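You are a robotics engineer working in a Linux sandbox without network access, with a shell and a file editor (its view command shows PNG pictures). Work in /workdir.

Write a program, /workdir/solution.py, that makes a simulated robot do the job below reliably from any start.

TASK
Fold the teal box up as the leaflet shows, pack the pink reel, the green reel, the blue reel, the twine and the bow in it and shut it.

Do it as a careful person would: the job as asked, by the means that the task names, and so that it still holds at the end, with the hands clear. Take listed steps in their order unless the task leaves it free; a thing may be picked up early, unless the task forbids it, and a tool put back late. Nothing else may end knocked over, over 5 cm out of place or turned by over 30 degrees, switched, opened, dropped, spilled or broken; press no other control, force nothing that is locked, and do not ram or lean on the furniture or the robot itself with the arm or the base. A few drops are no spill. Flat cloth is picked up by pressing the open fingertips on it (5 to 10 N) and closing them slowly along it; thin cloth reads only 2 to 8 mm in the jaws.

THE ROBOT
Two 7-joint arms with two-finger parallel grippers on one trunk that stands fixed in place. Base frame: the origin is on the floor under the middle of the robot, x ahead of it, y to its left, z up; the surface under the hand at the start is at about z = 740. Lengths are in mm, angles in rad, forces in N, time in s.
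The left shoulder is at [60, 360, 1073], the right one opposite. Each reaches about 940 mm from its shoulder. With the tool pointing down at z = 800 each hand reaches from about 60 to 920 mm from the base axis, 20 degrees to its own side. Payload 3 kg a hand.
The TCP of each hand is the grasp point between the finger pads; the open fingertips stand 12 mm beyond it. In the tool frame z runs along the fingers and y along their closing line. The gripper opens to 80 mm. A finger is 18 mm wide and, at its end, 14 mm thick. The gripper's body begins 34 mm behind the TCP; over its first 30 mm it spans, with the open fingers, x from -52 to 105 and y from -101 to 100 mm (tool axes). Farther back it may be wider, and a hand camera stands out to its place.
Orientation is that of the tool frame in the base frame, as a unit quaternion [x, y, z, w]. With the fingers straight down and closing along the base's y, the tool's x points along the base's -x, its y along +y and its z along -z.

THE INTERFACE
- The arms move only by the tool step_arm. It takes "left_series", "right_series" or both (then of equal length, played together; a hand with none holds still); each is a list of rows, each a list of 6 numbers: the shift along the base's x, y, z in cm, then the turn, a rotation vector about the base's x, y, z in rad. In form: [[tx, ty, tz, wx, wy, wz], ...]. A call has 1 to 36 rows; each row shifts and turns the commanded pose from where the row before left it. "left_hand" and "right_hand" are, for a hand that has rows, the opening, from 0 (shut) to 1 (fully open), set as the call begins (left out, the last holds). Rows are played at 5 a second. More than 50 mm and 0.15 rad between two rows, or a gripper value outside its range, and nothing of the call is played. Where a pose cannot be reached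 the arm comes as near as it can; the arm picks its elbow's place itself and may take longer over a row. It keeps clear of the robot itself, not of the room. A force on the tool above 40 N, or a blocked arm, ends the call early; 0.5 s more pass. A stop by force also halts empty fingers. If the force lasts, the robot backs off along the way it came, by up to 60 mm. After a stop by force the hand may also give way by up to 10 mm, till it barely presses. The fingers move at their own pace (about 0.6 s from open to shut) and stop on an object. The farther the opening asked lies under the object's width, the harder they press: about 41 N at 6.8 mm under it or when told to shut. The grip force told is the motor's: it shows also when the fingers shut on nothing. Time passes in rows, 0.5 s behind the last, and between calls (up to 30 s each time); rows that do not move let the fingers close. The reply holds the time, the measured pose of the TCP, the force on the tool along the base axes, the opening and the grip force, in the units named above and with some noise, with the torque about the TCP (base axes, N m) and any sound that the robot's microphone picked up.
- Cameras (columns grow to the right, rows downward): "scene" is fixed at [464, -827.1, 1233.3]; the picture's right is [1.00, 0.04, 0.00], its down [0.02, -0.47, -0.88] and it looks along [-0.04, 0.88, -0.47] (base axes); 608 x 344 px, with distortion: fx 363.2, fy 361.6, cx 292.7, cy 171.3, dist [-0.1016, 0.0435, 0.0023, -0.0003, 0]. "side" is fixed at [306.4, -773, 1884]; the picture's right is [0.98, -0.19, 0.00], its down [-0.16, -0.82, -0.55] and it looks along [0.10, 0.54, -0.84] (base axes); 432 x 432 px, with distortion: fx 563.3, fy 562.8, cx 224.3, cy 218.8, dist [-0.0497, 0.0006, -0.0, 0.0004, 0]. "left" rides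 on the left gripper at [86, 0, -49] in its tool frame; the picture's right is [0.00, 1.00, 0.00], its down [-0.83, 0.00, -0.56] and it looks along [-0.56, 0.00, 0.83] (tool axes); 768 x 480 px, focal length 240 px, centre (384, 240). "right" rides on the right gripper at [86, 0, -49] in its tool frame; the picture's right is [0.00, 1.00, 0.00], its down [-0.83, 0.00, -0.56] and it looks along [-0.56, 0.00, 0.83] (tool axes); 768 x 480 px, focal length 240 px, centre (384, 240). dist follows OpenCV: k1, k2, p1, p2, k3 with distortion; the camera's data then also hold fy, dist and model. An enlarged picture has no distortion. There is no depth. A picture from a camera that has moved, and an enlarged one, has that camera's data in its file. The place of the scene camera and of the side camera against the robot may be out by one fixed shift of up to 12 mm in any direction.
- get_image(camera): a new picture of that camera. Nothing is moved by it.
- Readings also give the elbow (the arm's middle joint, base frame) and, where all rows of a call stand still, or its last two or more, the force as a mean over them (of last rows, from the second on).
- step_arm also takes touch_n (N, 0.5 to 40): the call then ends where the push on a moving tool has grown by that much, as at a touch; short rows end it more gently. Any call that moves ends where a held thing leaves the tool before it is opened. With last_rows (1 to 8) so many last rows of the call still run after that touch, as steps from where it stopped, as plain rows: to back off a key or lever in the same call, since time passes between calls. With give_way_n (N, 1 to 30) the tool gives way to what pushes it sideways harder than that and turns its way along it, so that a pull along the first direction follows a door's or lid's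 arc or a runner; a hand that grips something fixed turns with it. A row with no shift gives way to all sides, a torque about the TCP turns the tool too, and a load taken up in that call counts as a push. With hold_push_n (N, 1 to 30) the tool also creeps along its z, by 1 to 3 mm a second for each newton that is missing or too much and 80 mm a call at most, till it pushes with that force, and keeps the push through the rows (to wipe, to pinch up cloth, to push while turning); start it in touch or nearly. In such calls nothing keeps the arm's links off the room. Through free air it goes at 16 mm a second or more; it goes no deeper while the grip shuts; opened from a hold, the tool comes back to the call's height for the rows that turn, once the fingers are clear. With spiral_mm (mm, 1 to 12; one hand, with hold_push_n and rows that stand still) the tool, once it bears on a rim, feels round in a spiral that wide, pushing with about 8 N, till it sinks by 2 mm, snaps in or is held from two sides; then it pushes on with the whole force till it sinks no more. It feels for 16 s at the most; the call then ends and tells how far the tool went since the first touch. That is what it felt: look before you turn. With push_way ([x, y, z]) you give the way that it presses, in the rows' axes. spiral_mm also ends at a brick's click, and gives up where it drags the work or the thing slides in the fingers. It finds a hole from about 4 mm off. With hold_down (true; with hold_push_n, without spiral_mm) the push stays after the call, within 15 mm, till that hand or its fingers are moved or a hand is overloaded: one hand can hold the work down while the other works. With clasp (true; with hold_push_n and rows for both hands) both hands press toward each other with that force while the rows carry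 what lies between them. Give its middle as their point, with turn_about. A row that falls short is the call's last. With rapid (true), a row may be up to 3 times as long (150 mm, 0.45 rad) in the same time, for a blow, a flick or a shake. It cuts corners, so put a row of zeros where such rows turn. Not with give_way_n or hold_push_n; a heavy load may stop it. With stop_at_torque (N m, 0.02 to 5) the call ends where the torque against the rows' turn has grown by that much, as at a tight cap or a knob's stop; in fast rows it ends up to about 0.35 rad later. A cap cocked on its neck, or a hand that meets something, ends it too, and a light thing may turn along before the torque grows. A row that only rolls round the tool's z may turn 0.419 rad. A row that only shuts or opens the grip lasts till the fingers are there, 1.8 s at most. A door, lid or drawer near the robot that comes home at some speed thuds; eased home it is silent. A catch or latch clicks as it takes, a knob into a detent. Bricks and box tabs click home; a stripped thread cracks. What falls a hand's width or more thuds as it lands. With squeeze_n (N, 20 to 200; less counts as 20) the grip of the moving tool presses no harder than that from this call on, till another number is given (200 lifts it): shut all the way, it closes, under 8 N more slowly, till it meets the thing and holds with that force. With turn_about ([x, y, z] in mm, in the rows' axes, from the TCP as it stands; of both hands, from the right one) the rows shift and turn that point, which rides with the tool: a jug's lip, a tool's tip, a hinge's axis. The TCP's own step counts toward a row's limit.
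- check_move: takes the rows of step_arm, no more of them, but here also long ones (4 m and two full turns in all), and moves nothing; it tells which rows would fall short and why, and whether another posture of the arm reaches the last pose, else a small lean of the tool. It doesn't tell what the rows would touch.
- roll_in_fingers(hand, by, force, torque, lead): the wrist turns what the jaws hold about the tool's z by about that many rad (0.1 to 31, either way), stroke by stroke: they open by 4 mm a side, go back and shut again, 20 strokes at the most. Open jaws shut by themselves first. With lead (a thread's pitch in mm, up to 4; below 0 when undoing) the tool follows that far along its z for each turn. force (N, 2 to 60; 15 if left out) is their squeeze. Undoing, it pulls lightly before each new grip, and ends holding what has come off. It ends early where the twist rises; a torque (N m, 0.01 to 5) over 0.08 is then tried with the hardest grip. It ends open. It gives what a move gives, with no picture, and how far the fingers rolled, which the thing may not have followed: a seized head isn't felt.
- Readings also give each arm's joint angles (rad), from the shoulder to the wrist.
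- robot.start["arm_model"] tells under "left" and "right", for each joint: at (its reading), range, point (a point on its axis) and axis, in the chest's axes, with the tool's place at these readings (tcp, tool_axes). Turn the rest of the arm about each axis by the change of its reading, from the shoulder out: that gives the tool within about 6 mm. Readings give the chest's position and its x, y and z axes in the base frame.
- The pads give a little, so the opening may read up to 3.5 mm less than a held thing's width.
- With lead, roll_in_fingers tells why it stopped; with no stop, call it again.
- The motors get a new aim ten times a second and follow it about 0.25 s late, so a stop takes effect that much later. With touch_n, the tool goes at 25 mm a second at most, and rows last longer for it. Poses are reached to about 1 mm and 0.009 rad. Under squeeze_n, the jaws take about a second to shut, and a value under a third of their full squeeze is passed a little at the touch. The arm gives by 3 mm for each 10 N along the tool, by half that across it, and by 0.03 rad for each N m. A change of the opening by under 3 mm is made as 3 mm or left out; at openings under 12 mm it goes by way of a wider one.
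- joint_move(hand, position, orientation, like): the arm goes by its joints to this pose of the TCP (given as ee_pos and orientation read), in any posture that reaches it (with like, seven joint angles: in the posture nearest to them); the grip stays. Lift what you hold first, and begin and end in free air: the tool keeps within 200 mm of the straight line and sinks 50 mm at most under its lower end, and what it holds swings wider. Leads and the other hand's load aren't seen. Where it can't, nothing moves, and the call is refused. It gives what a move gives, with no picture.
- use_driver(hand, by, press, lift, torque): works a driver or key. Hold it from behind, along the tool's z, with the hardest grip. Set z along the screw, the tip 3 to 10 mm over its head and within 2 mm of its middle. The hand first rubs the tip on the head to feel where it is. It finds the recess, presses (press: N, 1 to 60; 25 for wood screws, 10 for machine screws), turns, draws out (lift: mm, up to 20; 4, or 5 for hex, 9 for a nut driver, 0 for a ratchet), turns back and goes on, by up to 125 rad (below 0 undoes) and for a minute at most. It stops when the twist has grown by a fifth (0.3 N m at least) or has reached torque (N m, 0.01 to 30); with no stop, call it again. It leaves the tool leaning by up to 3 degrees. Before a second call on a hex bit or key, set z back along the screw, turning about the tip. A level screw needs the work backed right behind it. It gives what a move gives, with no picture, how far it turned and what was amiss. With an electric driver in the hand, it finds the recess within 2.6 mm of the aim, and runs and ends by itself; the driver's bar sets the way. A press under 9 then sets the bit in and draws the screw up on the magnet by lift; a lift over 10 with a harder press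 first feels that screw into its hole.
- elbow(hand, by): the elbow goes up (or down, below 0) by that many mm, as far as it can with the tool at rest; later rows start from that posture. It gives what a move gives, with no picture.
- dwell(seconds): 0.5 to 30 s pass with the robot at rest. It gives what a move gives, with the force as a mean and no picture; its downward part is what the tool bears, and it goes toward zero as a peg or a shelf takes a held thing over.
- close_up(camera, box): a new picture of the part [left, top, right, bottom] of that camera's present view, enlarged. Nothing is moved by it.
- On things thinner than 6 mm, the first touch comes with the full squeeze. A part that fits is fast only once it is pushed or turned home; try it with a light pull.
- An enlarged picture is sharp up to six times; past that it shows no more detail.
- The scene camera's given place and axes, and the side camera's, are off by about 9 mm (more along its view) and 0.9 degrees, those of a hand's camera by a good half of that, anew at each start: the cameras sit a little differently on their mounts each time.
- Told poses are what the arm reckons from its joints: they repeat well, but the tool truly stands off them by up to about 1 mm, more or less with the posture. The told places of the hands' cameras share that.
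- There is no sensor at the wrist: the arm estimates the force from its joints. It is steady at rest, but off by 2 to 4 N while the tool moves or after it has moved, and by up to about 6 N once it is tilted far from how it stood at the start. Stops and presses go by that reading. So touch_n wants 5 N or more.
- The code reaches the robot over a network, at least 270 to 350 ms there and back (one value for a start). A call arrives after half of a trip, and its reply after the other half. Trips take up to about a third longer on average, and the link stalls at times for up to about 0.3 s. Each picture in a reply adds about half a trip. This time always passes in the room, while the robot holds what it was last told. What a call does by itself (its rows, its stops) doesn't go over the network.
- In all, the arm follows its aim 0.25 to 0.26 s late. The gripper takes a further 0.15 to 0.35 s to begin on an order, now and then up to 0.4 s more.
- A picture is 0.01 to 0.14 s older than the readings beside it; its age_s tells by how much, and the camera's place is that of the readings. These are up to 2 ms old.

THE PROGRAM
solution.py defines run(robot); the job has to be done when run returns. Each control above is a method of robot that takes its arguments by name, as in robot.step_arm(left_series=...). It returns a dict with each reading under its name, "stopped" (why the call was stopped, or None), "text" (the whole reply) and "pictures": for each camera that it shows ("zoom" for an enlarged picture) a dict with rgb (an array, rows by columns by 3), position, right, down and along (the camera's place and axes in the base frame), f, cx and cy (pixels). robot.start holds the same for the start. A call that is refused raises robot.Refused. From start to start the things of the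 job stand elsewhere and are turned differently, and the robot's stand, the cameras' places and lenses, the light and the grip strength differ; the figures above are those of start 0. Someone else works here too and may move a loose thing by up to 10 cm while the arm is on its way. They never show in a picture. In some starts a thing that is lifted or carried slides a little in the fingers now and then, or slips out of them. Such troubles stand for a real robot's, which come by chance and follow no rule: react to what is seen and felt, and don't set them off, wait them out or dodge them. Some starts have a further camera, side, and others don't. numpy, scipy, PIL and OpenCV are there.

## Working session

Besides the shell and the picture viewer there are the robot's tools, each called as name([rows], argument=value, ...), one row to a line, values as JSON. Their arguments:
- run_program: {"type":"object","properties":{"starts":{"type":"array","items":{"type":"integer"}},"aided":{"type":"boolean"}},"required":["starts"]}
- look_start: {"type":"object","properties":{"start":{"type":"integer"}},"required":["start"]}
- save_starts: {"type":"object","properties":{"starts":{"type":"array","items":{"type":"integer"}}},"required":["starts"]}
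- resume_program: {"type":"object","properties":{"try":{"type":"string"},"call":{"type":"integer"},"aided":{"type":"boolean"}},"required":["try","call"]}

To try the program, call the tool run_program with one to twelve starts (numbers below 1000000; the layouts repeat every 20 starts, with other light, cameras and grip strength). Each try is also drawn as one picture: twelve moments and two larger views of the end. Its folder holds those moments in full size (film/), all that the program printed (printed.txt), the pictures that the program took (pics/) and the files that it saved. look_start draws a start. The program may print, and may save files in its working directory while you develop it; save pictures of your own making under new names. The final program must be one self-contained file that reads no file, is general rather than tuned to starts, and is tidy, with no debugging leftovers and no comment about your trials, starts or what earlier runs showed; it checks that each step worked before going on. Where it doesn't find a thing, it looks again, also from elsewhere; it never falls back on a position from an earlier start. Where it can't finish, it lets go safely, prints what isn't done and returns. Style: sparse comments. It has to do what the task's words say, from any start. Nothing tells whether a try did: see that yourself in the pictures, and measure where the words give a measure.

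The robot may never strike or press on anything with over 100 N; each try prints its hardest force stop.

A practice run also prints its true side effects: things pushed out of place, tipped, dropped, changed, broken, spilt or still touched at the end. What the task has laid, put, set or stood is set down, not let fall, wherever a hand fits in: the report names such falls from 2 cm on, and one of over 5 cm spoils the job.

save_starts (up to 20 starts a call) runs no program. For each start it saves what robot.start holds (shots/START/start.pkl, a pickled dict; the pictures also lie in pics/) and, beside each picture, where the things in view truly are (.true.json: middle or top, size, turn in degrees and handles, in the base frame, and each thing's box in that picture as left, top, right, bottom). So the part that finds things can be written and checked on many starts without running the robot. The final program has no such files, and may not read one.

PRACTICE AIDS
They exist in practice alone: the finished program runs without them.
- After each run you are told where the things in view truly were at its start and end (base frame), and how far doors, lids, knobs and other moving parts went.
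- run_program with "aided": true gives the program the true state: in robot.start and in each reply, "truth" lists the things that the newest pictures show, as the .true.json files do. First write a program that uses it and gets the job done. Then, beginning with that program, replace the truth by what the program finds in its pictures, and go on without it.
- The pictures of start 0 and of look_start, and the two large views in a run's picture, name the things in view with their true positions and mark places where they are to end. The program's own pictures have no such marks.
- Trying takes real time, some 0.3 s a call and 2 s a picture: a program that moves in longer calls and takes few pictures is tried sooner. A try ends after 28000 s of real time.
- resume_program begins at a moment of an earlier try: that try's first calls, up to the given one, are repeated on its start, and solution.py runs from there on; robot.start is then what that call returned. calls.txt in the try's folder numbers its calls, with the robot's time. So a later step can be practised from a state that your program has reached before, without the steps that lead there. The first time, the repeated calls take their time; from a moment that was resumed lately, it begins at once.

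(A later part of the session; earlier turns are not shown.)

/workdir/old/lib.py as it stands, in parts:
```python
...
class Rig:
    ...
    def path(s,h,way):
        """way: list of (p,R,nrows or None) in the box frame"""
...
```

run_program(starts=[8003,9010,10014,11015,12016,13018])

```text
start 8003: the program ran to its end; ended at 1384 s after 614 calls; force stops 0; side effects: none; picture: runs/092_start8003/film.png
truly, at the start (base frame, mm): teal box middle [490.0, -158.0, 741.0], turned 146.0 degrees; pink reel middle [535.0, 273.0, 757.0], turned 121.0 degrees; teal box inside top [489.0, -160.0, 743.0], turned 146.0 degrees; green reel middle [539.0, 183.0, 757.0], turned 121.0 degrees; blue reel middle [463.0, 231.0, 757.0], turned 121.0 degrees; twine middle [467.0, 140.0, 757.0], turned 121.0 degrees; bow middle [390.0, 188.0, 757.0], turned 121.0 degrees; teal box left side middle [581.0, -219.0, 741.0], turned to 0.0 degrees (shut 90.0, open 0.0); teal box front wall middle [548.0, -71.0, 741.0], turned to -0.0 degrees (shut 90.0, open 0.0); gift wrap work board middle [483.0, 196.0, 744.0], turned 121.0 degrees; teal box wall top middle [563.0, -48.0, 741.0], turned to -0.0 degrees (shut 90.0, open 0.0); teal box left front ear middle [641.0, -130.0, 741.0], turned to -0.0 degrees (shut 90.0, open 0.0); teal box back wall middle [431.0, -246.0, 741.0], turned to -0.0 degrees (shut 90.0, open 0.0); teal box right side middle [398.0, -97.0, 741.0], turned to 0.0 degrees (shut 90.0, open 0.0); teal box inner wall middle [578.0, -26.0, 741.0], turned to 0.0 degrees (shut 90.0, open 0.0); teal box left back ear middle [523.0, -306.0, 741.0], turned to 0.0 degrees (shut 90.0, open 0.0)
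truly, at the end (base frame, mm): teal box middle [576.0, -94.0, 741.0], turned 175.0 degrees; pink reel middle [540.0, -143.0, 752.0], turned 125.0 degrees; teal box inside top [575.0, -96.0, 743.0], turned 175.0 degrees; green reel middle [605.0, -148.0, 752.0], turned 125.0 degrees; blue reel middle [526.0, -79.0, 752.0], turned 125.0 degrees; twine middle [631.0, -86.0, 752.0], turned 131.0 degrees; bow middle [579.0, -57.0, 752.0], turned 125.0 degrees; teal box wall top middle [582.0, -16.0, 789.0], turned to 82.6 degrees (shut 90.0, open 0.0); teal box lid middle [575.0, -101.0, 786.0], turned to 94.1 degrees (shut 90.0, open 0.0); teal box right front ear middle [524.0, -11.0, 765.0], turned to 89.6 degrees (shut 90.0, open 0.0); teal box inner wall middle [581.0, -19.0, 766.0], turned to 96.5 degrees (shut 90.0, open 0.0); teal box lid flap middle [581.0, -24.0, 765.0], turned to 85.6 degrees (shut 90.0, open 0.0); teal box front wall middle [582.0, -12.0, 765.0], turned to 89.4 degrees (shut 90.0, open 0.0); teal box right lid wing middle [494.0, -92.0, 768.0], turned to 92.6 degrees (shut 90.0, open 0.0); teal box right side middle [489.0, -87.0, 765.0], turned to 89.4 degrees (shut 90.0, open 0.0); teal box left front ear middle [639.0, -20.0, 765.0], turned to 89.6 degrees (shut 90.0, open 0.0)
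truly, parts that move: teal box left side turns from 90 (shut) to 0 (open) degrees: 0 at the start, 0 to 158.6 on the way, 89.4 at the end; teal box front wall turns from 90 (shut) to 0 (open) degrees: -0 at the start, -0 to 90.8 on the way, 89.4 at the end; teal box wall top turns from 90 (shut) to 0 (open) degrees: -0 at the start, -0 to 98.1 on the way, 82.6 at the end; teal box left front ear turns from 90 (shut) to 0 (open) degrees: -0 at the start, -67.5 to 171.9 on the way, 89.6 at the end; teal box back wall turns from 90 (shut) to 0 (open) degrees: -0 at the start, -1.7 to 90.6 on the way, 87.4 at the end; teal box right side turns from 90 (shut) to 0 (open) degrees: 0 at the start, 0 to 159 on the way, 89.4 at the end; teal box inner wall turns from 90 (shut) to 0 (open) degrees: 0 at the start, -1.2 to 106.2 on the way, 96.5 at the end; teal box left back ear turns from 90 (shut) to 0 (open) degrees: 0 at the start, -67.4 to 172 on the way, 89.6 at the end
The box is folded, packed and shut.

start 9010: the program ran to its end; ended at 1593 s after 700 calls; force stops 0; side effects: none; picture: runs/092_start9010/film.png
truly, at the start (base frame, mm): teal box middle [490.0, -217.0, 741.0], turned 161.0 degrees; pink reel middle [460.0, 268.0, 757.0], turned -143.0 degrees; teal box inside top [490.0, -219.0, 743.0], turned 161.0 degrees; green reel middle [549.0, 282.0, 757.0], turned -143.0 degrees; blue reel middle [510.0, 201.0, 757.0], turned -143.0 degrees; twine middle [600.0, 215.0, 757.0], turned -143.0 degrees; bow middle [561.0, 134.0, 757.0], turned -143.0 degrees; gift wrap work board middle [542.0, 225.0, 744.0], turned -143.0 degrees; teal box front wall middle [524.0, -117.0, 741.0], turned to -0.0 degrees (shut 90.0, open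 0.0); teal box wall top middle [532.0, -92.0, 741.0], turned to -0.0 degrees (shut 90.0, open 0.0); teal box inner wall middle [541.0, -67.0, 741.0], turned to 0.0 degrees (shut 90.0, open 0.0); teal box left front ear middle [629.0, -150.0, 741.0], turned to -0.0 degrees (shut 90.0, open 0.0); teal box left side middle [595.0, -252.0, 741.0], turned to 0.0 degrees (shut 90.0, open 0.0); teal box right front ear middle [420.0, -80.0, 741.0], turned to -0.0 degrees (shut 90.0, open 0.0); teal box right side middle [386.0, -182.0, 741.0], turned to 0.0 degrees (shut 90.0, open 0.0); yellow t-shirt middle [602.0, 509.0, 770.0], its own corners (two of the hem, then the upper outer ends) [[571.0, 496.0, 751.0], [596.0, 492.0, 741.0], [661.0, 424.0, 741.0], [578.0, 609.0, 742.0]], the middle of its top edge [647.0, 526.0, 742.0], 22% lying open
truly, at the end (base frame, mm): teal box middle [524.0, -21.0, 741.0], turned -179.0 degrees; pink reel middle [492.0, -70.0, 752.0], turned -143.0 degrees; teal box inside top [524.0, -22.0, 743.0], turned -179.0 degrees; green reel middle [555.0, -71.0, 752.0], turned -143.0 degrees; blue reel middle [473.0, -11.0, 752.0], turned -143.0 degrees; twine middle [577.0, -10.0, 752.0], turned -143.0 degrees; bow middle [523.0, 19.0, 752.0], turned -143.0 degrees; teal box wall top middle [523.0, 58.0, 789.0], turned to 81.9 degrees (shut 90.0, open 0.0); teal box right front ear middle [465.0, 57.0, 765.0], turned to 89.6 degrees (shut 90.0, open 0.0); teal box lid middle [524.0, -28.0, 786.0], turned to 94.1 degrees (shut 90.0, open 0.0); teal box inner wall middle [523.0, 54.0, 766.0], turned to 97.1 degrees (shut 90.0, open 0.0); teal box front wall middle [523.0, 61.0, 765.0], turned to 89.4 degrees (shut 90.0, open 0.0); teal box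 lid flap middle [523.0, 50.0, 765.0], turned to 85.5 degrees (shut 90.0, open 0.0); teal box right lid wing middle [443.0, -26.0, 768.0], turned to 92.9 degrees (shut 90.0, open 0.0); teal box right side middle [437.0, -22.0, 765.0], turned to 89.4 degrees (shut 90.0, open 0.0); teal box left front ear middle [580.0, 58.0, 765.0], turned to 89.6 degrees (shut 90.0, open 0.0)
truly, parts that move: teal box front wall turns from 90 (shut) to 0 (open) degrees: -0 at the start, -0 to 90.7 on the way, 89.4 at the end; teal box wall top turns from 90 (shut) to 0 (open) degrees: -0 at the start, -0 to 98.3 on the way, 81.9 at the end; teal box inner wall turns from 90 (shut) to 0 (open) degrees: 0 at the start, 0 to 108 on the way, 97.1 at the end; teal box left front ear turns from 90 (shut) to 0 (open) degrees: -0 at the start, -68.1 to 170.2 on the way, 89.6 at the end; teal box left side turns from 90 (shut) to 0 (open) degrees: 0 at the start, 0 to 158.7 on the way, 88.8 at the end; teal box right front ear turns from 90 (shut) to 0 (open) degrees: -0 at the start, -72.9 to 169 on the way, 89.6 at the end; teal box right side turns from 90 (shut) to 0 (open) degrees: 0 at the start, 0 to 159.5 on the way, 89.4 at the end; teal box left back ear turns from 90 (shut) to 0 (open) degrees: 0 at the start, -68.1 to 170.8 on the way, 89.6 at the end
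Looking again: something is in the way
The box is folded, packed and shut.

start 10014: the program ran to its end; ended at 1432 s after 644 calls; force stops 0; side effects: none; picture: runs/092_start10014/film.png
truly, at the start (base frame, mm): teal box middle [537.0, -229.0, 741.0], turned 143.0 degrees; pink reel middle [498.0, 234.0, 757.0], turned 119.0 degrees; teal box inside top [536.0, -231.0, 743.0], turned 143.0 degrees; green reel middle [500.0, 144.0, 757.0], turned 119.0 degrees; blue reel middle [425.0, 194.0, 757.0], turned 119.0 degrees; twine middle [426.0, 104.0, 757.0], turned 119.0 degrees; bow middle [351.0, 154.0, 757.0], turned 119.0 degrees; yellow t-shirt middle [552.0, 509.0, 770.0], its own corners (two of the hem, then the upper outer ends) [[521.0, 496.0, 751.0], [546.0, 492.0, 741.0], [611.0, 424.0, 741.0], [528.0, 609.0, 742.0]], the middle of its top edge [597.0, 526.0, 742.0], 22% lying open; gift wrap work board middle [444.0, 159.0, 744.0], turned 119.0 degrees; teal box right front ear middle [514.0, -77.0, 741.0], turned to -0.0 degrees (shut 90.0, open 0.0); teal box right side middle [449.0, -163.0, 741.0], turned to 0.0 degrees (shut 90.0, open 0.0); teal box front wall middle [600.0, -145.0, 741.0], turned to -0.0 degrees (shut 90.0, open 0.0); teal box wall top middle [617.0, -124.0, 741.0], turned to -0.0 degrees (shut 90.0, open 0.0); teal box inner wall middle [633.0, -103.0, 741.0], turned to 0.0 degrees (shut 90.0, open 0.0); teal box right back ear middle [386.0, -246.0, 741.0], turned to 0.0 degrees (shut 90.0, open 0.0); teal box back wall middle [473.0, -313.0, 741.0], turned to -0.0 degrees (shut 90.0, open 0.0)
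truly, at the end (base frame, mm): teal box middle [543.0, -105.0, 741.0], turned -179.0 degrees; pink reel middle [512.0, -156.0, 752.0], turned 117.0 degrees; teal box inside top [543.0, -107.0, 743.0], turned -179.0 degrees; green reel middle [577.0, -157.0, 752.0], turned 135.0 degrees; blue reel middle [492.0, -94.0, 752.0], turned 120.0 degrees; twine middle [597.0, -94.0, 752.0], turned 120.0 degrees; bow middle [544.0, -67.0, 752.0], turned 119.0 degrees; teal box wall top middle [542.0, -27.0, 789.0], turned to 82.2 degrees (shut 90.0, open 0.0); teal box right front ear middle [484.0, -28.0, 765.0], turned to 89.6 degrees (shut 90.0, open 0.0); teal box lid middle [543.0, -112.0, 786.0], turned to 94.7 degrees (shut 90.0, open 0.0); teal box inner wall middle [542.0, -31.0, 766.0], turned to 96.9 degrees (shut 90.0, open 0.0); teal box front wall middle [542.0, -24.0, 765.0], turned to 89.4 degrees (shut 90.0, open 0.0); teal box lid flap middle [542.0, -35.0, 764.0], turned to 85.0 degrees (shut 90.0, open 0.0); teal box right lid wing middle [462.0, -111.0, 767.0], turned to 93.0 degrees (shut 90.0, open 0.0); teal box right side middle [456.0, -106.0, 765.0], turned to 89.6 degrees (shut 90.0, open 0.0); teal box left front ear middle [599.0, -26.0, 765.0], turned to 89.6 degrees (shut 90.0, open 0.0)
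truly, parts that move: teal box right front ear turns from 90 (shut) to 0 (open) degrees: -0 at the start, -72 to 167.4 on the way, 89.6 at the end; teal box right side turns from 90 (shut) to 0 (open) degrees: 0 at the start, 0 to 159.3 on the way, 89.6 at the end; teal box front wall turns from 90 (shut) to 0 (open) degrees: -0 at the start, -0 to 90.8 on the way, 89.4 at the end; teal box wall top turns from 90 (shut) to 0 (open) degrees: -0 at the start, -0 to 98.4 on the way, 82.2 at the end; teal box inner wall turns from 90 (shut) to 0 (open) degrees: 0 at the start, 0 to 107.6 on the way, 96.9 at the end; teal box right back ear turns from 90 (shut) to 0 (open) degrees: 0 at the start, -71.9 to 170.1 on the way, 89.6 at the end; teal box back wall turns from 90 (shut) to 0 (open) degrees: -0 at the start, -1.7 to 90.6 on the way, 87.5 at the end; teal box left side turns from 90 (shut) to 0 (open) degrees: 0 at the start, 0 to 158.5 on the way, 89.6 at the end
The box is folded, packed and shut.

start 11015: the program ran to its end; ended at 1572 s after 713 calls; force stops 1, the hardest at 40 N; side effects: none; picture: runs/092_start11015/film.png
truly, at the start (base frame, mm): teal box middle [523.0, -173.0, 741.0], turned 173.0 degrees; pink reel middle [703.0, 173.0, 757.0], turned 52.0 degrees; teal box inside top [523.0, -175.0, 743.0], turned 173.0 degrees; green reel middle [621.0, 135.0, 757.0], turned 52.0 degrees; blue reel middle [637.0, 224.0, 757.0], turned 52.0 degrees; twine middle [554.0, 187.0, 757.0], turned 52.0 degrees; bow middle [570.0, 276.0, 757.0], turned 52.0 degrees; teal box left side middle [633.0, -186.0, 741.0], turned to 0.0 degrees (shut 90.0, open 0.0); teal box left front ear middle [646.0, -80.0, 741.0], turned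 to -0.0 degrees (shut 90.0, open 0.0); box leaflet middle [845.0, -255.0, 873.0], turned -90.0 degrees; teal box left back ear middle [620.0, -290.0, 741.0], turned to 0.0 degrees (shut 90.0, open 0.0); teal box front wall middle [536.0, -68.0, 741.0], turned to -0.0 degrees (shut 90.0, open 0.0); teal box wall top middle [540.0, -42.0, 741.0], turned to -0.0 degrees (shut 90.0, open 0.0); teal box inner wall middle [543.0, -15.0, 741.0], turned to 0.0 degrees (shut 90.0, open 0.0); teal box back wall middle [510.0, -277.0, 741.0], turned to -0.0 degrees (shut 90.0, open 0.0); teal box left lid wing middle [597.0, -392.0, 741.0], turned to 0.0 degrees (shut 90.0, open 0.0)
truly, at the end (base frame, mm): teal box middle [558.0, -43.0, 741.0], turned -179.0 degrees; pink reel middle [526.0, -93.0, 752.0], turned 52.0 degrees; teal box inside top [558.0, -45.0, 743.0], turned -179.0 degrees; green reel middle [592.0, -92.0, 752.0], turned 52.0 degrees; blue reel middle [506.0, -34.0, 752.0], turned 52.0 degrees; twine middle [611.0, -31.0, 752.0], turned 52.0 degrees; bow middle [559.0, -4.0, 752.0], turned 52.0 degrees; teal box wall top middle [557.0, 36.0, 789.0], turned to 81.3 degrees (shut 90.0, open 0.0); teal box lid middle [558.0, -50.0, 787.0], turned to 94.0 degrees (shut 90.0, open 0.0); teal box right front ear middle [499.0, 34.0, 765.0], turned to 89.6 degrees (shut 90.0, open 0.0); teal box inner wall middle [557.0, 32.0, 766.0], turned to 97.8 degrees (shut 90.0, open 0.0); teal box lid flap middle [557.0, 27.0, 765.0], turned to 85.7 degrees (shut 90.0, open 0.0); teal box front wall middle [556.0, 39.0, 765.0], turned to 89.4 degrees (shut 90.0, open 0.0); teal box right lid wing middle [477.0, -49.0, 768.0], turned to 92.7 degrees (shut 90.0, open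 0.0); teal box right side middle [471.0, -45.0, 765.0], turned to 89.4 degrees (shut 90.0, open 0.0); teal box left front ear middle [614.0, 37.0, 765.0], turned to 89.6 degrees (shut 90.0, open 0.0)
truly, parts that move: teal box left side turns from 90 (shut) to 0 (open) degrees: 0 at the start, 0 to 156.5 on the way, 88.8 at the end; teal box left front ear turns from 90 (shut) to 0 (open) degrees: -0 at the start, -60.9 to 171.9 on the way, 89.6 at the end; teal box left back ear turns from 90 (shut) to 0 (open) degrees: 0 at the start, -60.8 to 172 on the way, 89.7 at the end; teal box front wall turns from 90 (shut) to 0 (open) degrees: -0 at the start, -0 to 90.8 on the way, 89.4 at the end; teal box wall top turns from 90 (shut) to 0 (open) degrees: -0 at the start, -0 to 98.4 on the way, 81.3 at the end; teal box inner wall turns from 90 (shut) to 0 (open) degrees: 0 at the start, 0 to 107.5 on the way, 97.8 at the end; teal box back wall turns from 90 (shut) to 0 (open) degrees: -0 at the start, -1.3 to 90.6 on the way, 87.4 at the end; teal box left lid wing turns from 90 (shut) to 0 (open) degrees: 0 at the start, 0 to 172 on the way, 94.2 at the end
Looking again: a hand met more force than it should
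The box is folded, packed and shut.

start 12016: the program ran to its end; ended at 1700 s after 774 calls; force stops 1, the hardest at 40 N; side effects: none; picture: runs/092_start12016/film.png
truly, at the start (base frame, mm): teal box middle [442.0, -223.0, 741.0], turned 179.0 degrees; pink reel middle [466.0, 34.0, 757.0], turned -77.0 degrees; teal box inside top [442.0, -225.0, 743.0], turned 179.0 degrees; green reel middle [489.0, 121.0, 757.0], turned -77.0 degrees; blue reel middle [548.0, 53.0, 757.0], turned -77.0 degrees; twine middle [571.0, 141.0, 757.0], turned -77.0 degrees; bow middle [630.0, 72.0, 757.0], turned -77.0 degrees; gift wrap work board middle [539.0, 92.0, 744.0], turned -77.0 degrees; box leaflet middle [752.0, -292.0, 873.0], turned -90.0 degrees; teal box left side middle [552.0, -225.0, 741.0], turned to 0.0 degrees (shut 90.0, open 0.0); teal box left back ear middle [550.0, -330.0, 741.0], turned to 0.0 degrees (shut 90.0, open 0.0); teal box left front ear middle [555.0, -118.0, 741.0], turned to -0.0 degrees (shut 90.0, open 0.0); teal box back wall middle [440.0, -328.0, 741.0], turned to -0.0 degrees (shut 90.0, open 0.0); teal box inner wall middle [446.0, -64.0, 741.0], turned to 0.0 degrees (shut 90.0, open 0.0); teal box front wall middle [445.0, -118.0, 741.0], turned to -0.0 degrees (shut 90.0, open 0.0); teal box left lid wing middle [538.0, -433.0, 741.0], turned to 0.0 degrees (shut 90.0, open 0.0)
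truly, at the end (base frame, mm): teal box middle [512.0, -134.0, 741.0], turned -174.0 degrees; pink reel middle [485.0, -188.0, 752.0], turned -47.0 degrees; teal box inside top [513.0, -136.0, 743.0], turned -174.0 degrees; green reel middle [549.0, -182.0, 752.0], turned -47.0 degrees; blue reel middle [461.0, -129.0, 752.0], turned -107.0 degrees; twine middle [565.0, -119.0, 752.0], turned -77.0 degrees; bow middle [509.0, -95.0, 752.0], turned -77.0 degrees; teal box wall top middle [504.0, -56.0, 789.0], turned to 81.9 degrees (shut 90.0, open 0.0); teal box right front ear middle [447.0, -62.0, 765.0], turned to 89.6 degrees (shut 90.0, open 0.0); teal box lid middle [513.0, -141.0, 786.0], turned to 94.1 degrees (shut 90.0, open 0.0); teal box inner wall middle [505.0, -60.0, 766.0], turned to 97.1 degrees (shut 90.0, open 0.0); teal box lid flap middle [505.0, -65.0, 765.0], turned to 85.6 degrees (shut 90.0, open 0.0); teal box front wall middle [504.0, -53.0, 765.0], turned to 89.4 degrees (shut 90.0, open 0.0); teal box right lid wing middle [432.0, -147.0, 768.0], turned to 93.1 degrees (shut 90.0, open 0.0); teal box right side middle [426.0, -143.0, 765.0], turned to 89.4 degrees (shut 90.0, open 0.0); teal box left front ear middle [561.0, -50.0, 765.0], turned to 89.6 degrees (shut 90.0, open 0.0)
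truly, parts that move: teal box left side turns from 90 (shut) to 0 (open) degrees: 0 at the start, 0 to 159 on the way, 89.9 at the end; teal box left back ear turns from 90 (shut) to 0 (open) degrees: 0 at the start, -70.7 to 171.8 on the way, 89.4 at the end; teal box left front ear turns from 90 (shut) to 0 (open) degrees: -0 at the start, -70.7 to 171.4 on the way, 89.6 at the end; teal box back wall turns from 90 (shut) to 0 (open) degrees: -0 at the start, -1.6 to 90.6 on the way, 87.4 at the end; teal box inner wall turns from 90 (shut) to 0 (open) degrees: 0 at the start, 0 to 107.8 on the way, 97.1 at the end; teal box front wall turns from 90 (shut) to 0 (open) degrees: -0 at the start, -0 to 90.8 on the way, 89.4 at the end; teal box left lid wing turns from 90 (shut) to 0 (open) degrees: 0 at the start, 0 to 172 on the way, 94.6 at the end; teal box wall top turns from 90 (shut) to 0 (open) degrees: -0 at the start, -0 to 98.4 on the way, 81.9 at the end
The box is folded, packed and shut.

start 13018: the program ran to its end; ended at 1529 s after 705 calls; force stops 0; side effects: none; picture: runs/092_start13018/film.png
truly, at the start (base frame, mm): teal box middle [565.0, -206.0, 741.0], turned -171.0 degrees; pink reel middle [714.0, 194.0, 757.0], turned 122.0 degrees; teal box inside top [565.0, -208.0, 743.0], turned -171.0 degrees; green reel middle [722.0, 104.0, 757.0], turned 122.0 degrees; blue reel middle [643.0, 149.0, 757.0], turned 122.0 degrees; twine middle [651.0, 59.0, 757.0], turned 122.0 degrees; bow middle [572.0, 104.0, 757.0], turned 122.0 degrees; teal box front wall middle [549.0, -102.0, 741.0], turned to -0.0 degrees (shut 90.0, open 0.0); teal box wall top middle [545.0, -76.0, 741.0], turned to -0.0 degrees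 (shut 90.0, open 0.0); yellow t-shirt middle [601.0, 459.0, 770.0], its own corners (two of the hem, then the upper outer ends) [[571.0, 447.0, 751.0], [596.0, 442.0, 741.0], [661.0, 374.0, 741.0], [578.0, 560.0, 742.0]], the middle of its top edge [647.0, 477.0, 742.0], 22% lying open; teal box inner wall middle [541.0, -49.0, 741.0], turned to 0.0 degrees (shut 90.0, open 0.0); teal box right front ear middle [440.0, -117.0, 741.0], turned to -0.0 degrees (shut 90.0, open 0.0); teal box right side middle [456.0, -223.0, 741.0], turned to 0.0 degrees (shut 90.0, open 0.0); teal box left front ear middle [657.0, -84.0, 741.0], turned to -0.0 degrees (shut 90.0, open 0.0); teal box left side middle [673.0, -190.0, 741.0], turned to 0.0 degrees (shut 90.0, open 0.0); teal box back wall middle [580.0, -310.0, 741.0], turned to -0.0 degrees (shut 90.0, open 0.0)
truly, at the end (base frame, mm): teal box middle [534.0, -132.0, 741.0], turned -178.0 degrees; pink reel middle [502.0, -183.0, 752.0], turned 122.0 degrees; teal box inside top [535.0, -133.0, 743.0], turned -178.0 degrees; green reel middle [567.0, -180.0, 752.0], turned 137.0 degrees; blue reel middle [482.0, -122.0, 752.0], turned 123.0 degrees; twine middle [587.0, -119.0, 752.0], turned 122.0 degrees; bow middle [532.0, -93.0, 752.0], turned 122.0 degrees; teal box wall top middle [532.0, -53.0, 789.0], turned to 81.7 degrees (shut 90.0, open 0.0); teal box right front ear middle [474.0, -55.0, 765.0], turned to 89.6 degrees (shut 90.0, open 0.0); teal box lid middle [535.0, -139.0, 787.0], turned to 93.9 degrees (shut 90.0, open 0.0); teal box inner wall middle [532.0, -57.0, 766.0], turned to 97.4 degrees (shut 90.0, open 0.0); teal box lid flap middle [532.0, -62.0, 766.0], turned to 85.8 degrees (shut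 90.0, open 0.0); teal box front wall middle [532.0, -50.0, 765.0], turned to 89.4 degrees (shut 90.0, open 0.0); teal box right lid wing middle [453.0, -139.0, 769.0], turned to 92.5 degrees (shut 90.0, open 0.0); teal box right side middle [448.0, -135.0, 765.0], turned to 89.4 degrees (shut 90.0, open 0.0); teal box left front ear middle [589.0, -51.0, 765.0], turned to 89.6 degrees (shut 90.0, open 0.0)
truly, parts that move: teal box front wall turns from 90 (shut) to 0 (open) degrees: -0 at the start, -0 to 90.8 on the way, 89.4 at the end; teal box wall top turns from 90 (shut) to 0 (open) degrees: -0 at the start, -0 to 98.4 on the way, 81.7 at the end; teal box inner wall turns from 90 (shut) to 0 (open) degrees: 0 at the start, -1.3 to 105.6 on the way, 97.4 at the end; teal box right front ear turns from 90 (shut) to 0 (open) degrees: -0 at the start, -64.6 to 169.7 on the way, 89.6 at the end; teal box right side turns from 90 (shut) to 0 (open) degrees: 0 at the start, 0 to 157.6 on the way, 89.4 at the end; teal box left front ear turns from 90 (shut) to 0 (open) degrees: -0 at the start, -65 to 169.5 on the way, 89.6 at the end; teal box left side turns from 90 (shut) to 0 (open) degrees: 0 at the start, 0 to 157.8 on the way, 88.8 at the end; teal box back wall turns from 90 (shut) to 0 (open) degrees: -0 at the start, -1.6 to 90.6 on the way, 87.4 at the end
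The box is folded, packed and shut.
```

```bash
cd /workdir; ls runs/092_start11015 | head; for s in 11015 12016; do echo == $s; grep -n -i "limit" runs/092_start$s/calls.txt | cut -c1-400; done; head -c 900 runs/092_start11015/calls.txt; grep -n "in the way" solution.py
```

```text
calls.txt
film
film.png
pics
printed.txt
solution.py
== 11015
== 12016
1 2.7 s joint_move
2 3.9 s joint_move
3 6.6 s joint_move
4 7.9 s joint_move
5 9.2 s step_arm
6 10.5 s joint_move
7 13.2 s joint_move
8 14.7 s joint_move
9 17.9 s joint_move
10 20.3 s joint_move
11 23.2 s joint_move
12 25.1 s joint_move
13 26.4 s step_arm
14 27.7 s dwell
15 28.0 s get_image
16 29.6 s dwell
17 29.9 s get_image
18 34.2 s joint_move
19 36.4 s joint_move
20 37.6 s step_arm
21 40.5 s joint_move
22 42.7 s joint_move
23 43.9 s step_arm
24 46.0 s joint_move
25 48.2 s joint_move
26 50.5 s joint_move
27 52.3 s joint_move
28 53.6 s joint_move
29 54.8 s step_arm
30 56.2 s dwell
31 56.5 s get_image
32 60.0 s joint_move
33 61.3 s joint_move
34 62.5 s step_arm
35 63.9 s dwell
36 64.2 s get_image
37 65.7 s joint_move
38 67.9 s joint_move
39 70.1 s joint_move
40 72.2 s joint_move
41 73.8 s joint_move
42 75.1 s step_arm
43 77.5 s joint_move
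44 78.9 s joint_move
45 80.1 s step_arm
46 81.4 s1524:            raise Trouble('something is in the way')
```

View /workdir/runs/092_start11015/film.png

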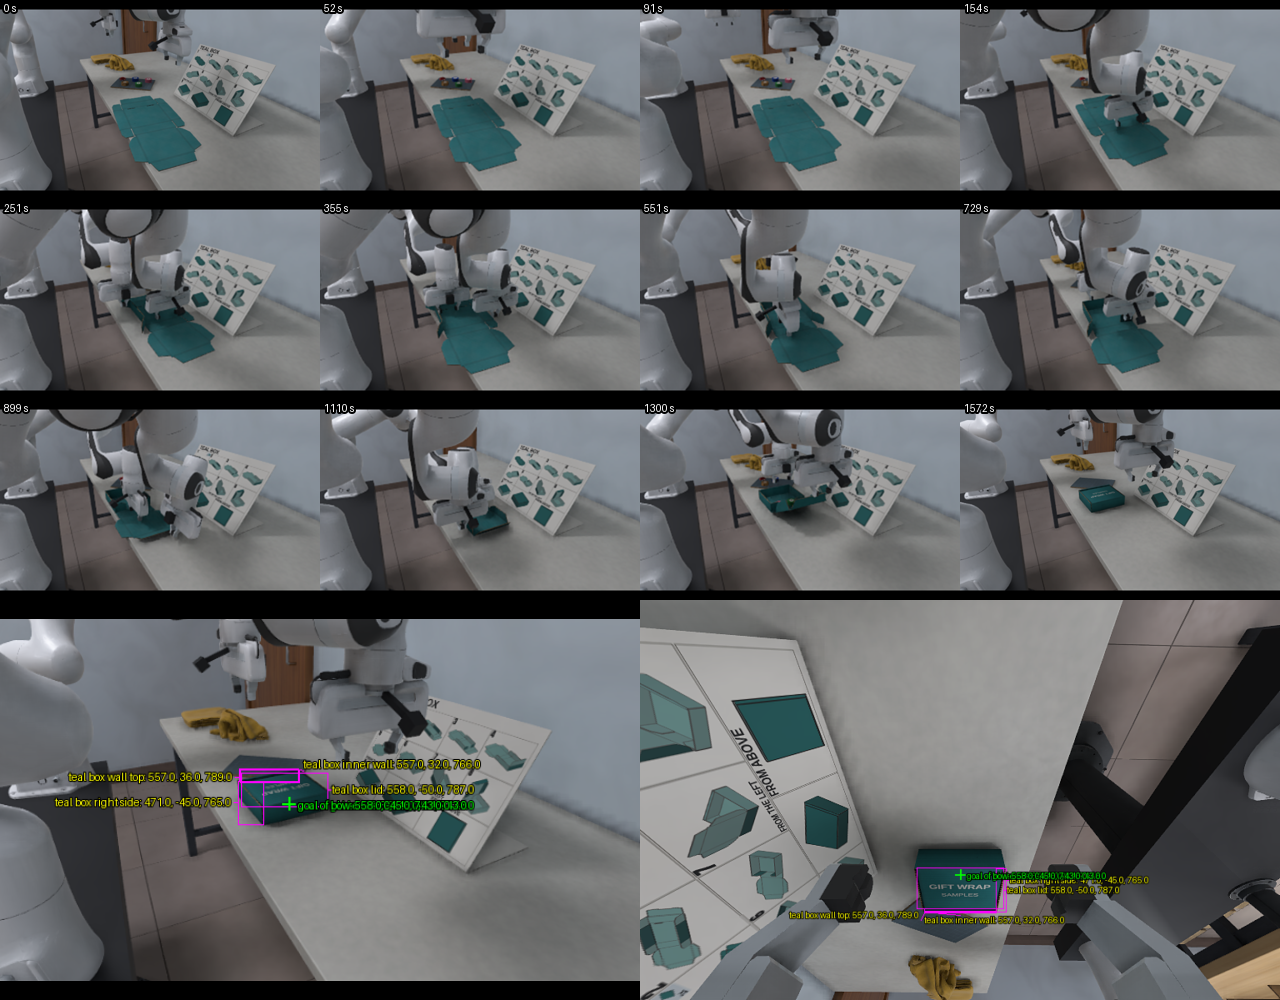

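```bash
cd /workdir && for s in 11015 12016 9010; do echo == $s; awk '{$1="";$2="";$3=""; print}' runs/092_start$s/calls.txt | sort | uniq -c | sort -rn | head -12; done; sed -n 1395,1560p solution.py
```

```text
== 11015
    359    step_arm
    186    joint_move
     84    get_image
     84    dwell
== 12016
    373    step_arm
    227    joint_move
     87    get_image
     87    dwell
== 9010
    359    step_arm
    177    joint_move
     82    get_image
     82    dwell
    """Notes which things lie on the tray's floor, and where."""
    job.transit(hand, [(vec(0, 12 * SIDE[hand], 160), upright(hand, -90))], 80)
    view = job.look(hand)
    for name in THINGS:
        for place in job.sightings(view, name, CARD, 0.33):
            if in_tray(job.in_frame(place)) > 7:
                job.packed[name], job.things[name] = job.in_frame(place), place


class Pack(Step):
    yaws = (165, 195)
    stations = [station(L, *slot, CARD + GRIP_HEIGHT, a) for slot, a in zip(SLOTS, (-90, -90, -15, -15, -90))]

    def __init__(self, thing):
        self.thing, self.name = thing, 'packing the ' + thing

    def do(self, job):
        job.release()
        if self.thing in job.packed:
            return True
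        if self.thing not in job.things:
            self.search(job)
        if in_tray(job.in_frame(job.things[self.thing])) > 0:
            job.stand_by(R, 330)
            look_inside(job, L)
            if self.thing not in job.packed:
                del job.things[self.thing]
            return self.thing in job.packed
        slot, azimuth = choose_slot(job.packed.values())
        hand, rot = self.choose_grip(job, slot, azimuth)
        y = job.in_frame(job.things[self.thing])[1]
        job.stand_by(other(hand), max(y, 0) + 330 if hand == L else min(y, -100) - 380)
        spot = self.approach(job, hand, rot)
        rot = job.reaching(hand, spot, rot)
        del job.things[self.thing]
        origin = self.pick_up(job, hand, spot, rot)
        try:
            self.carry(job, hand, slot, upright(hand, azimuth))
            job.check_unmoved(hand)
            self.set_down(job, hand, slot)
        except Trouble:
            self.put_back(job, hand, job.in_frame(origin), rot)
            raise
        look_inside(job, hand)
        return self.thing in job.packed

    def search(self, job):
        job.stand_by(R, 330)
        look_inside(job, L)
        for x, y, azimuth in ((450, 150, 180), (650, 200, 90), (420, 350, 90), (600, -20, 180)):
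            if self.thing in job.things:
                return
            job.transit(L, [(vec(*job.aim_pos(L)[:2], 280), None), (job.in_frame(vec(x, y, TABLE + 280)), job.axes.T @ down(azimuth))])
            job.note_things(job.view(L))
        for view in job.look_over():
            job.note_things(view)
        if self.thing not in job.things:
            raise Trouble('it was not found')

    def choose_grip(self, job, slot, azimuth):
        spot = vec(*job.in_frame(job.things[self.thing])[:2], 6 + GRIP_HEIGHT)
        others = [job.in_frame(p) for name, p in job.things.items() if name != self.thing]
        options = []
        for hand in (L, R):
            short = max(abs(job.beyond_reach(hand, spot)) - 60, abs(job.beyond_reach(hand, slot)) - 15, 0)
            for a in np.r_[AZIMUTHS, 0, 15]:
                rot = job.reaching(hand, spot, upright(hand, a))
                spare = min(hand_room(job, [(spot, rot)]), finger_room(spot[None], a, OPEN_WIDE, others)[0], 18)
                askew = abs(job.beyond_reach(hand, spot)) + 2 * dip(rot) + 0.02 * abs(a - azimuth)
                options.append((spare - 20 * short - askew + 10 * SIDE[hand], short, hand, a))
        _, short, hand, a = max(options)
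        if short > 10:
            raise Trouble('it is out of reach')
        return hand, upright(hand, a)

    def approach(self, job, hand, rot):
        """Looks at the thing from above and from aslant; gives the middle of its underside."""
        spot = job.in_frame(job.things[self.thing])
        vantage = job.within_reach(hand, vec(*(spot - 50 * rot[:, 0])[:2], 120), 775)
        job.travel({hand: [(vec(*job.aim_pos(hand)[:2], max(job.aim_pos(hand)[2], 160)), None)]}, {hand: OPEN_WIDE})
        job.transit(hand, route(job, hand, vantage, rot, lambda p: 120 if p[1] < 0 else 190) + [(vantage, rot)])
        views, expected = [job.view(hand)], job.things.pop(self.thing)
        job.note_things(views[0])
        if np.linalg.norm(job.things.get(self.thing, 0) - expected) > 25:
            raise Trouble('it was not where it had been seen')
        spot = job.in_frame(job.things[self.thing])
        job.travel({hand: [(vec(*spot[:2], 70), job.reaching(hand, spot, rot), 20)]})
        views.append(job.view(hand))
        pairs = [(np.linalg.norm(a - b), floor, a) for floor in range(0, 30, 2)
                 for a in job.sightings(views[0], self.thing, floor)[:1] for b in job.sightings(views[1], self.thing, floor)[:1]]
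        apart, floor, place = min(pairs, key=lambda pair: pair[0], default=(np.inf, 0, 0))
        if apart > 7:
            del job.things[self.thing]
            job.note_things(views[1])
            raise Trouble('it was not where it had been seen')
        return vec(*job.in_frame(place)[:2], floor)

    def pick_up(self, job, hand, spot, rot):
        """Feels for what the thing stands on and grips it; gives the TCP's place in the base frame."""
        grip = spot + THING_HEIGHT / 2 * UP - (GRIP_HEIGHT - THING_HEIGHT / 2) * rot[:, 2]
        job.travel({hand: [(grip + 29 * UP, rot, 10)]})
        if job.touch(hand, -UP, 27 - dip(rot), step=3) is not None:
            raise Trouble('the fingers came down on something')
        floor = job.touch(hand, -UP, 20, step=0.7)
        if floor is not None:
            grip[2] = floor[2] + max(GRIP_HEIGHT - TIP - dip(rot), 1.5)
        job.go(hand, (grip, rot, 4), rest=1)
        job.go(hand, (grip, rot), grip=0, rest=8, squeeze_n=20)
        if not self.held(job, hand):
            job.go(hand, (grip, rot), grip=OPEN_WIDE, rest=4)
            raise Trouble('it was not gripped')
        return job.origin + job.axes @ grip

    def held(self, job, hand):
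        return 33 < job.width(hand) < 47.5

    def carry(self, job, hand, goal, rot):
        def height(p):
            return GRIP_HEIGHT + np.interp(-in_tray(p), (55, 85), (65, 40))

        start = job.aim_pos(hand)
        way = [(vec(*start[:2], height(start)), None, 8)] + route(job, hand, goal, rot, height)
        if job.go(hand, *way, rest=2) or not self.held(job, hand):
            raise Trouble('it slipped out of the fingers')

    def set_down(self, job, hand, goal):
        """Lowers the thing till it is felt to stand, which is sooner if it has slid in the fingers."""
        job.travel({hand: [(vec(*goal[:2], job.aim_pos(hand)[2]), None, 5)]})
        if job.touch(hand, -UP, job.aim_pos(hand)[2] - goal[2] - 15, step=4) is not None:
            raise Trouble('something is in the way')
        job.touch(hand, -UP, 20, step=0.7)
        if not self.held(job, hand):
            raise Trouble('it slipped out of the fingers')
        self.leave(job, hand, OPEN_INSIDE)

    def put_back(self, job, hand, origin, rot):
        if self.held(job, hand):
            with suppress(Trouble):
                self.carry(job, hand, origin, rot)
            with suppress(Overload):
                job.touch(hand, -UP, job.aim_pos(hand)[2] - TIP, step=1.5)
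            self.leave(job, hand, OPEN_WIDE)

    def leave(self, job, hand, gap):
        job.go(hand, (job.aim_pos(hand), None), grip=gap, rest=5)
        job.go(hand, (job.aim_pos(hand) + 50 * UP, None, 6))
        job.rise(hand)


def on_lid(wall, lid, s, off):
    """The point `s` from the lid's crease and `off` outside the lid, for these angles of back wall and lid."""
    e = wall + lid
    return vec(0, 81.5 + 47.4 * cosd(wall) + s * cosd(e) + off * sind(e), 1.5 + 47.4 * sind(wall) + s * sind(e) - off * cosd(e))


class Shut(Step):
    """The right hand swings the lid over, with its rear finger backing the wall; the left one tucks the flap in."""

    name, yaws = 'shutting the lid', (165, 195)
    stations = [station(L, 0, -80.5, 68, -90, 35, -90), station(R, 0, 345, 58, 180, 30, 90), station(R, 0, 50, 45, 180, 30, 90)]
    outcomes = [{'back': 88, 'lid': 94, 'flap': 86, ('wing', 1): 91, ('wing', -1): 91},
                *[{'back': back, 'lid': lid, 'flap': 55}
                  for back, lid in ((88, 84), (85, 72), (70, 60), (50, 50), (45, 30), (45, 8), (27, 5))]]

    def push(self, e, off=0.0, step=6, slid=0.0):
        """The right hand's way point with its front finger on the lid, which stands at `e` degrees."""
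```

```bash
cd /workdir && ls runs/092_start9010/pics | wc -l; ls runs/092_start9010/pics | grep png | tail -45 | tr '\n' ' '; cat mont.py; sed -n 440,620p runs/092_start9010/calls.txt | awk '{printf "%s:%s:%s ", $1,$2,substr($4,1,1)}'
```

```text
172
389_right.png 403_right.png 411_left.png 419_right.png 434_right.png 443_left.png 460_left.png 462_right.png 474_left.png 482_right.png 497_right.png 506_right.png 512_left.png 524_right.png 534_left.png 537_left.png 546_left.png 565_left.png 567_right.png 577_left.png 583_left.png 590_left.png 593_left.png 601_left.png 612_left.png 619_left.png 622_left.png 630_left.png 641_left.png 648_left.png 651_left.png 659_left.png 669_left.png 677_left.png 680_left.png 688_left.png 698_left.png 704_left.png 707_left.png 716_left.png 726_left.png 731_left.png 738_right.png 747_left.png 763_left.png import sys,cv2,numpy as np,glob,os
# usage: mont.py run cols width [indices of non-start pics]
run=sorted(glob.glob('runs/*'))[-1] if sys.argv[1]=='L' else glob.glob(f'runs/{int(sys.argv[1]):03d}_*')[0]
cols=int(sys.argv[2]); w=int(sys.argv[3])
fs=[f for f in sorted(glob.glob(run+'/pics/*.png')) if not os.path.basename(f).startswith('000')]
if len(sys.argv)>4:
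    sel=[]
    for a in sys.argv[4:]:
        if ':' in a:
            i,j=a.split(':'); sel+=fs[(int(i) if i else None):(int(j) if j else None)]
        else: sel.append(fs[int(a)])
    fs=sel
ims=[]
for f in fs:
    im=cv2.imread(f); im=cv2.resize(im,(w,int(im.shape[0]*w/im.shape[1])),interpolation=cv2.INTER_AREA)
    im=np.clip(im*1.25,0,255).astype('u1')
    cv2.putText(im,os.path.basename(f)[:-4],(2,12),0,0.45,(0,0,255),1); ims.append(im)
rows=[]
for i in range(0,len(ims),cols):
    r=ims[i:i+cols]; h=max(x.shape[0] for x in r)
    r=[np.pad(x,((0,h-x.shape[0]),(0,0),(0,0))) for x in r]; r=np.hstack(r)
    rows.append(np.pad(r,((0,0),(0,cols*w-r.shape[1]),(0,0))))
cv2.imwrite('pics/m.png',np.vstack(rows)); print(run,len(fs))
440:1015.8:g 441:1018.9:s 442:1021.0:j 443:1022.9:j 444:1024.2:s 445:1027.2:j 446:1029.6:j 447:1031.3:s 448:1032.8:d 449:1033.2:g 450:1036.2:s 451:1038.5:s 452:1040.5:j 453:1042.1:s 454:1043.6:d 455:1044.0:g 456:1046.8:s 457:1050.0:s 458:1053.4:s 459:1061.6:s 460:1067.5:s 461:1073.4:s 462:1075.7:s 463:1078.9:s 464:1081.1:s 465:1082.6:d 466:1083.1:g 467:1086.8:j 468:1088.0:j 469:1089.2:s 470:1090.5:s 471:1092.1:j 472:1093.9:j 473:1095.5:j 474:1096.9:s 475:1098.2:d 476:1098.8:g 477:1100.9:s 478:1102.3:d 479:1102.6:g 480:1104.5:s 481:1107.2:s 482:1111.8:s 483:1113.3:s 484:1117.2:s 485:1122.7:s 486:1124.1:d 487:1124.5:g 488:1126.0:s 489:1128.8:s 490:1134.2:s 491:1139.8:s 492:1142.3:s 493:1145.0:s 494:1147.1:s 495:1149.6:s 496:1152.1:s 497:1153.9:j 498:1155.2:j 499:1159.1:j 500:1160.8:s 501:1162.3:j 502:1165.2:j 503:1167.3:j 504:1169.2:s 505:1170.5:d 506:1171.0:g 507:1172.6:d 508:1173.0:g 509:1176.9:j 510:1179.2:j 511:1180.5:s 512:1183.1:j 513:1185.3:j 514:1186.5:j 515:1187.8:s 516:1189.2:d 517:1189.6:g 518:1191.6:j 519:1194.3:j 520:1196.0:j 521:1197.3:s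 522:1198.7:d 523:1199.1:g 524:1201.7:s 525:1203.8:j 526:1205.3:j 527:1207.8:j 528:1209.1:s 529:1210.5:d 530:1210.9:g 531:1213.0:s 532:1214.4:d 533:1214.8:g 534:1216.7:s 535:1219.4:s 536:1223.5:s 537:1225.0:s 538:1228.9:s 539:1234.2:s 540:1235.7:d 541:1236.2:g 542:1237.7:s 543:1241.0:s 544:1246.6:s 545:1249.1:s 546:1251.8:s 547:1254.0:s 548:1255.4:j 549:1257.1:s 550:1258.5:d 551:1258.8:g 552:1261.5:s 553:1262.8:j 554:1264.9:j 555:1266.3:j 556:1267.7:s 557:1269.1:d 558:1269.5:g 559:1271.6:s 560:1273.0:d 561:1273.3:g 562:1275.2:s 563:1277.9:s 564:1282.6:s 565:1284.1:s 566:1288.0:s 567:1293.4:s 568:1294.7:d 569:1295.2:g 570:1296.7:s 571:1300.0:s 572:1306.3:s 573:1308.8:s 574:1311.6:s 575:1313.7:s 576:1315.1:j 577:1316.8:s 578:1318.2:d 579:1318.6:g 580:1321.4:s 581:1322.8:j 582:1324.9:j 583:1326.2:j 584:1327.6:s 585:1328.9:d 586:1329.3:g 587:1331.4:s 588:1332.8:d 589:1333.3:g 590:1335.2:s 591:1337.8:s 592:1341.8:s 593:1343.3:s 594:1347.2:s 595:1351.3:s 596:1352.7:d 597:1353.1:g 598:1354.6:s 599:1357.9:s 600:1363.6:s 601:1365.8:s 602:1368.5:s 603:1370.6:s 604:1373.8:j 605:1375.5:s 606:1377.0:d 607:1377.4:g 608:1379.9:s 609:1381.2:j 610:1383.2:j 611:1384.5:j 612:1385.7:s 613:1387.1:d 614:1387.5:g 615:1389.6:s 616:1391.0:d 617:1391.5:g 618:1393.4:s 619:1396.1:s 620:1400.2:s 
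```

```bash
cd /workdir && cat > mont2.py <<'E'
import sys,cv2,numpy as np,glob,os
d,cols,w=sys.argv[1],int(sys.argv[2]),int(sys.argv[3]); lo,hi=int(sys.argv[4]),int(sys.argv[5])
fs=[f for f in sorted(glob.glob(f'runs/{d}/pics/*.png')) if lo<=int(os.path.basename(f)[:3])<=hi]
ims=[]
for f in fs:
    im=cv2.imread(f); im=cv2.resize(im,(w,int(im.shape[0]*w/im.shape[1])),interpolation=cv2.INTER_AREA)
    im=np.clip(im*1.3,0,255).astype('u1'); cv2.putText(im,os.path.basename(f)[:-4],(2,12),0,0.45,(0,0,255),1); ims.append(im)
rows=[]
for i in range(0,len(ims),cols):
    r=np.hstack(ims[i:i+cols]); rows.append(np.pad(r,((0,0),(0,cols*w-r.shape[1]),(0,0))))
cv2.imwrite('pics/m.png',np.vstack(rows)); print(len(fs))
E
python3 mont2.py 092_start9010 4 400 534 612
```

```text
11
```

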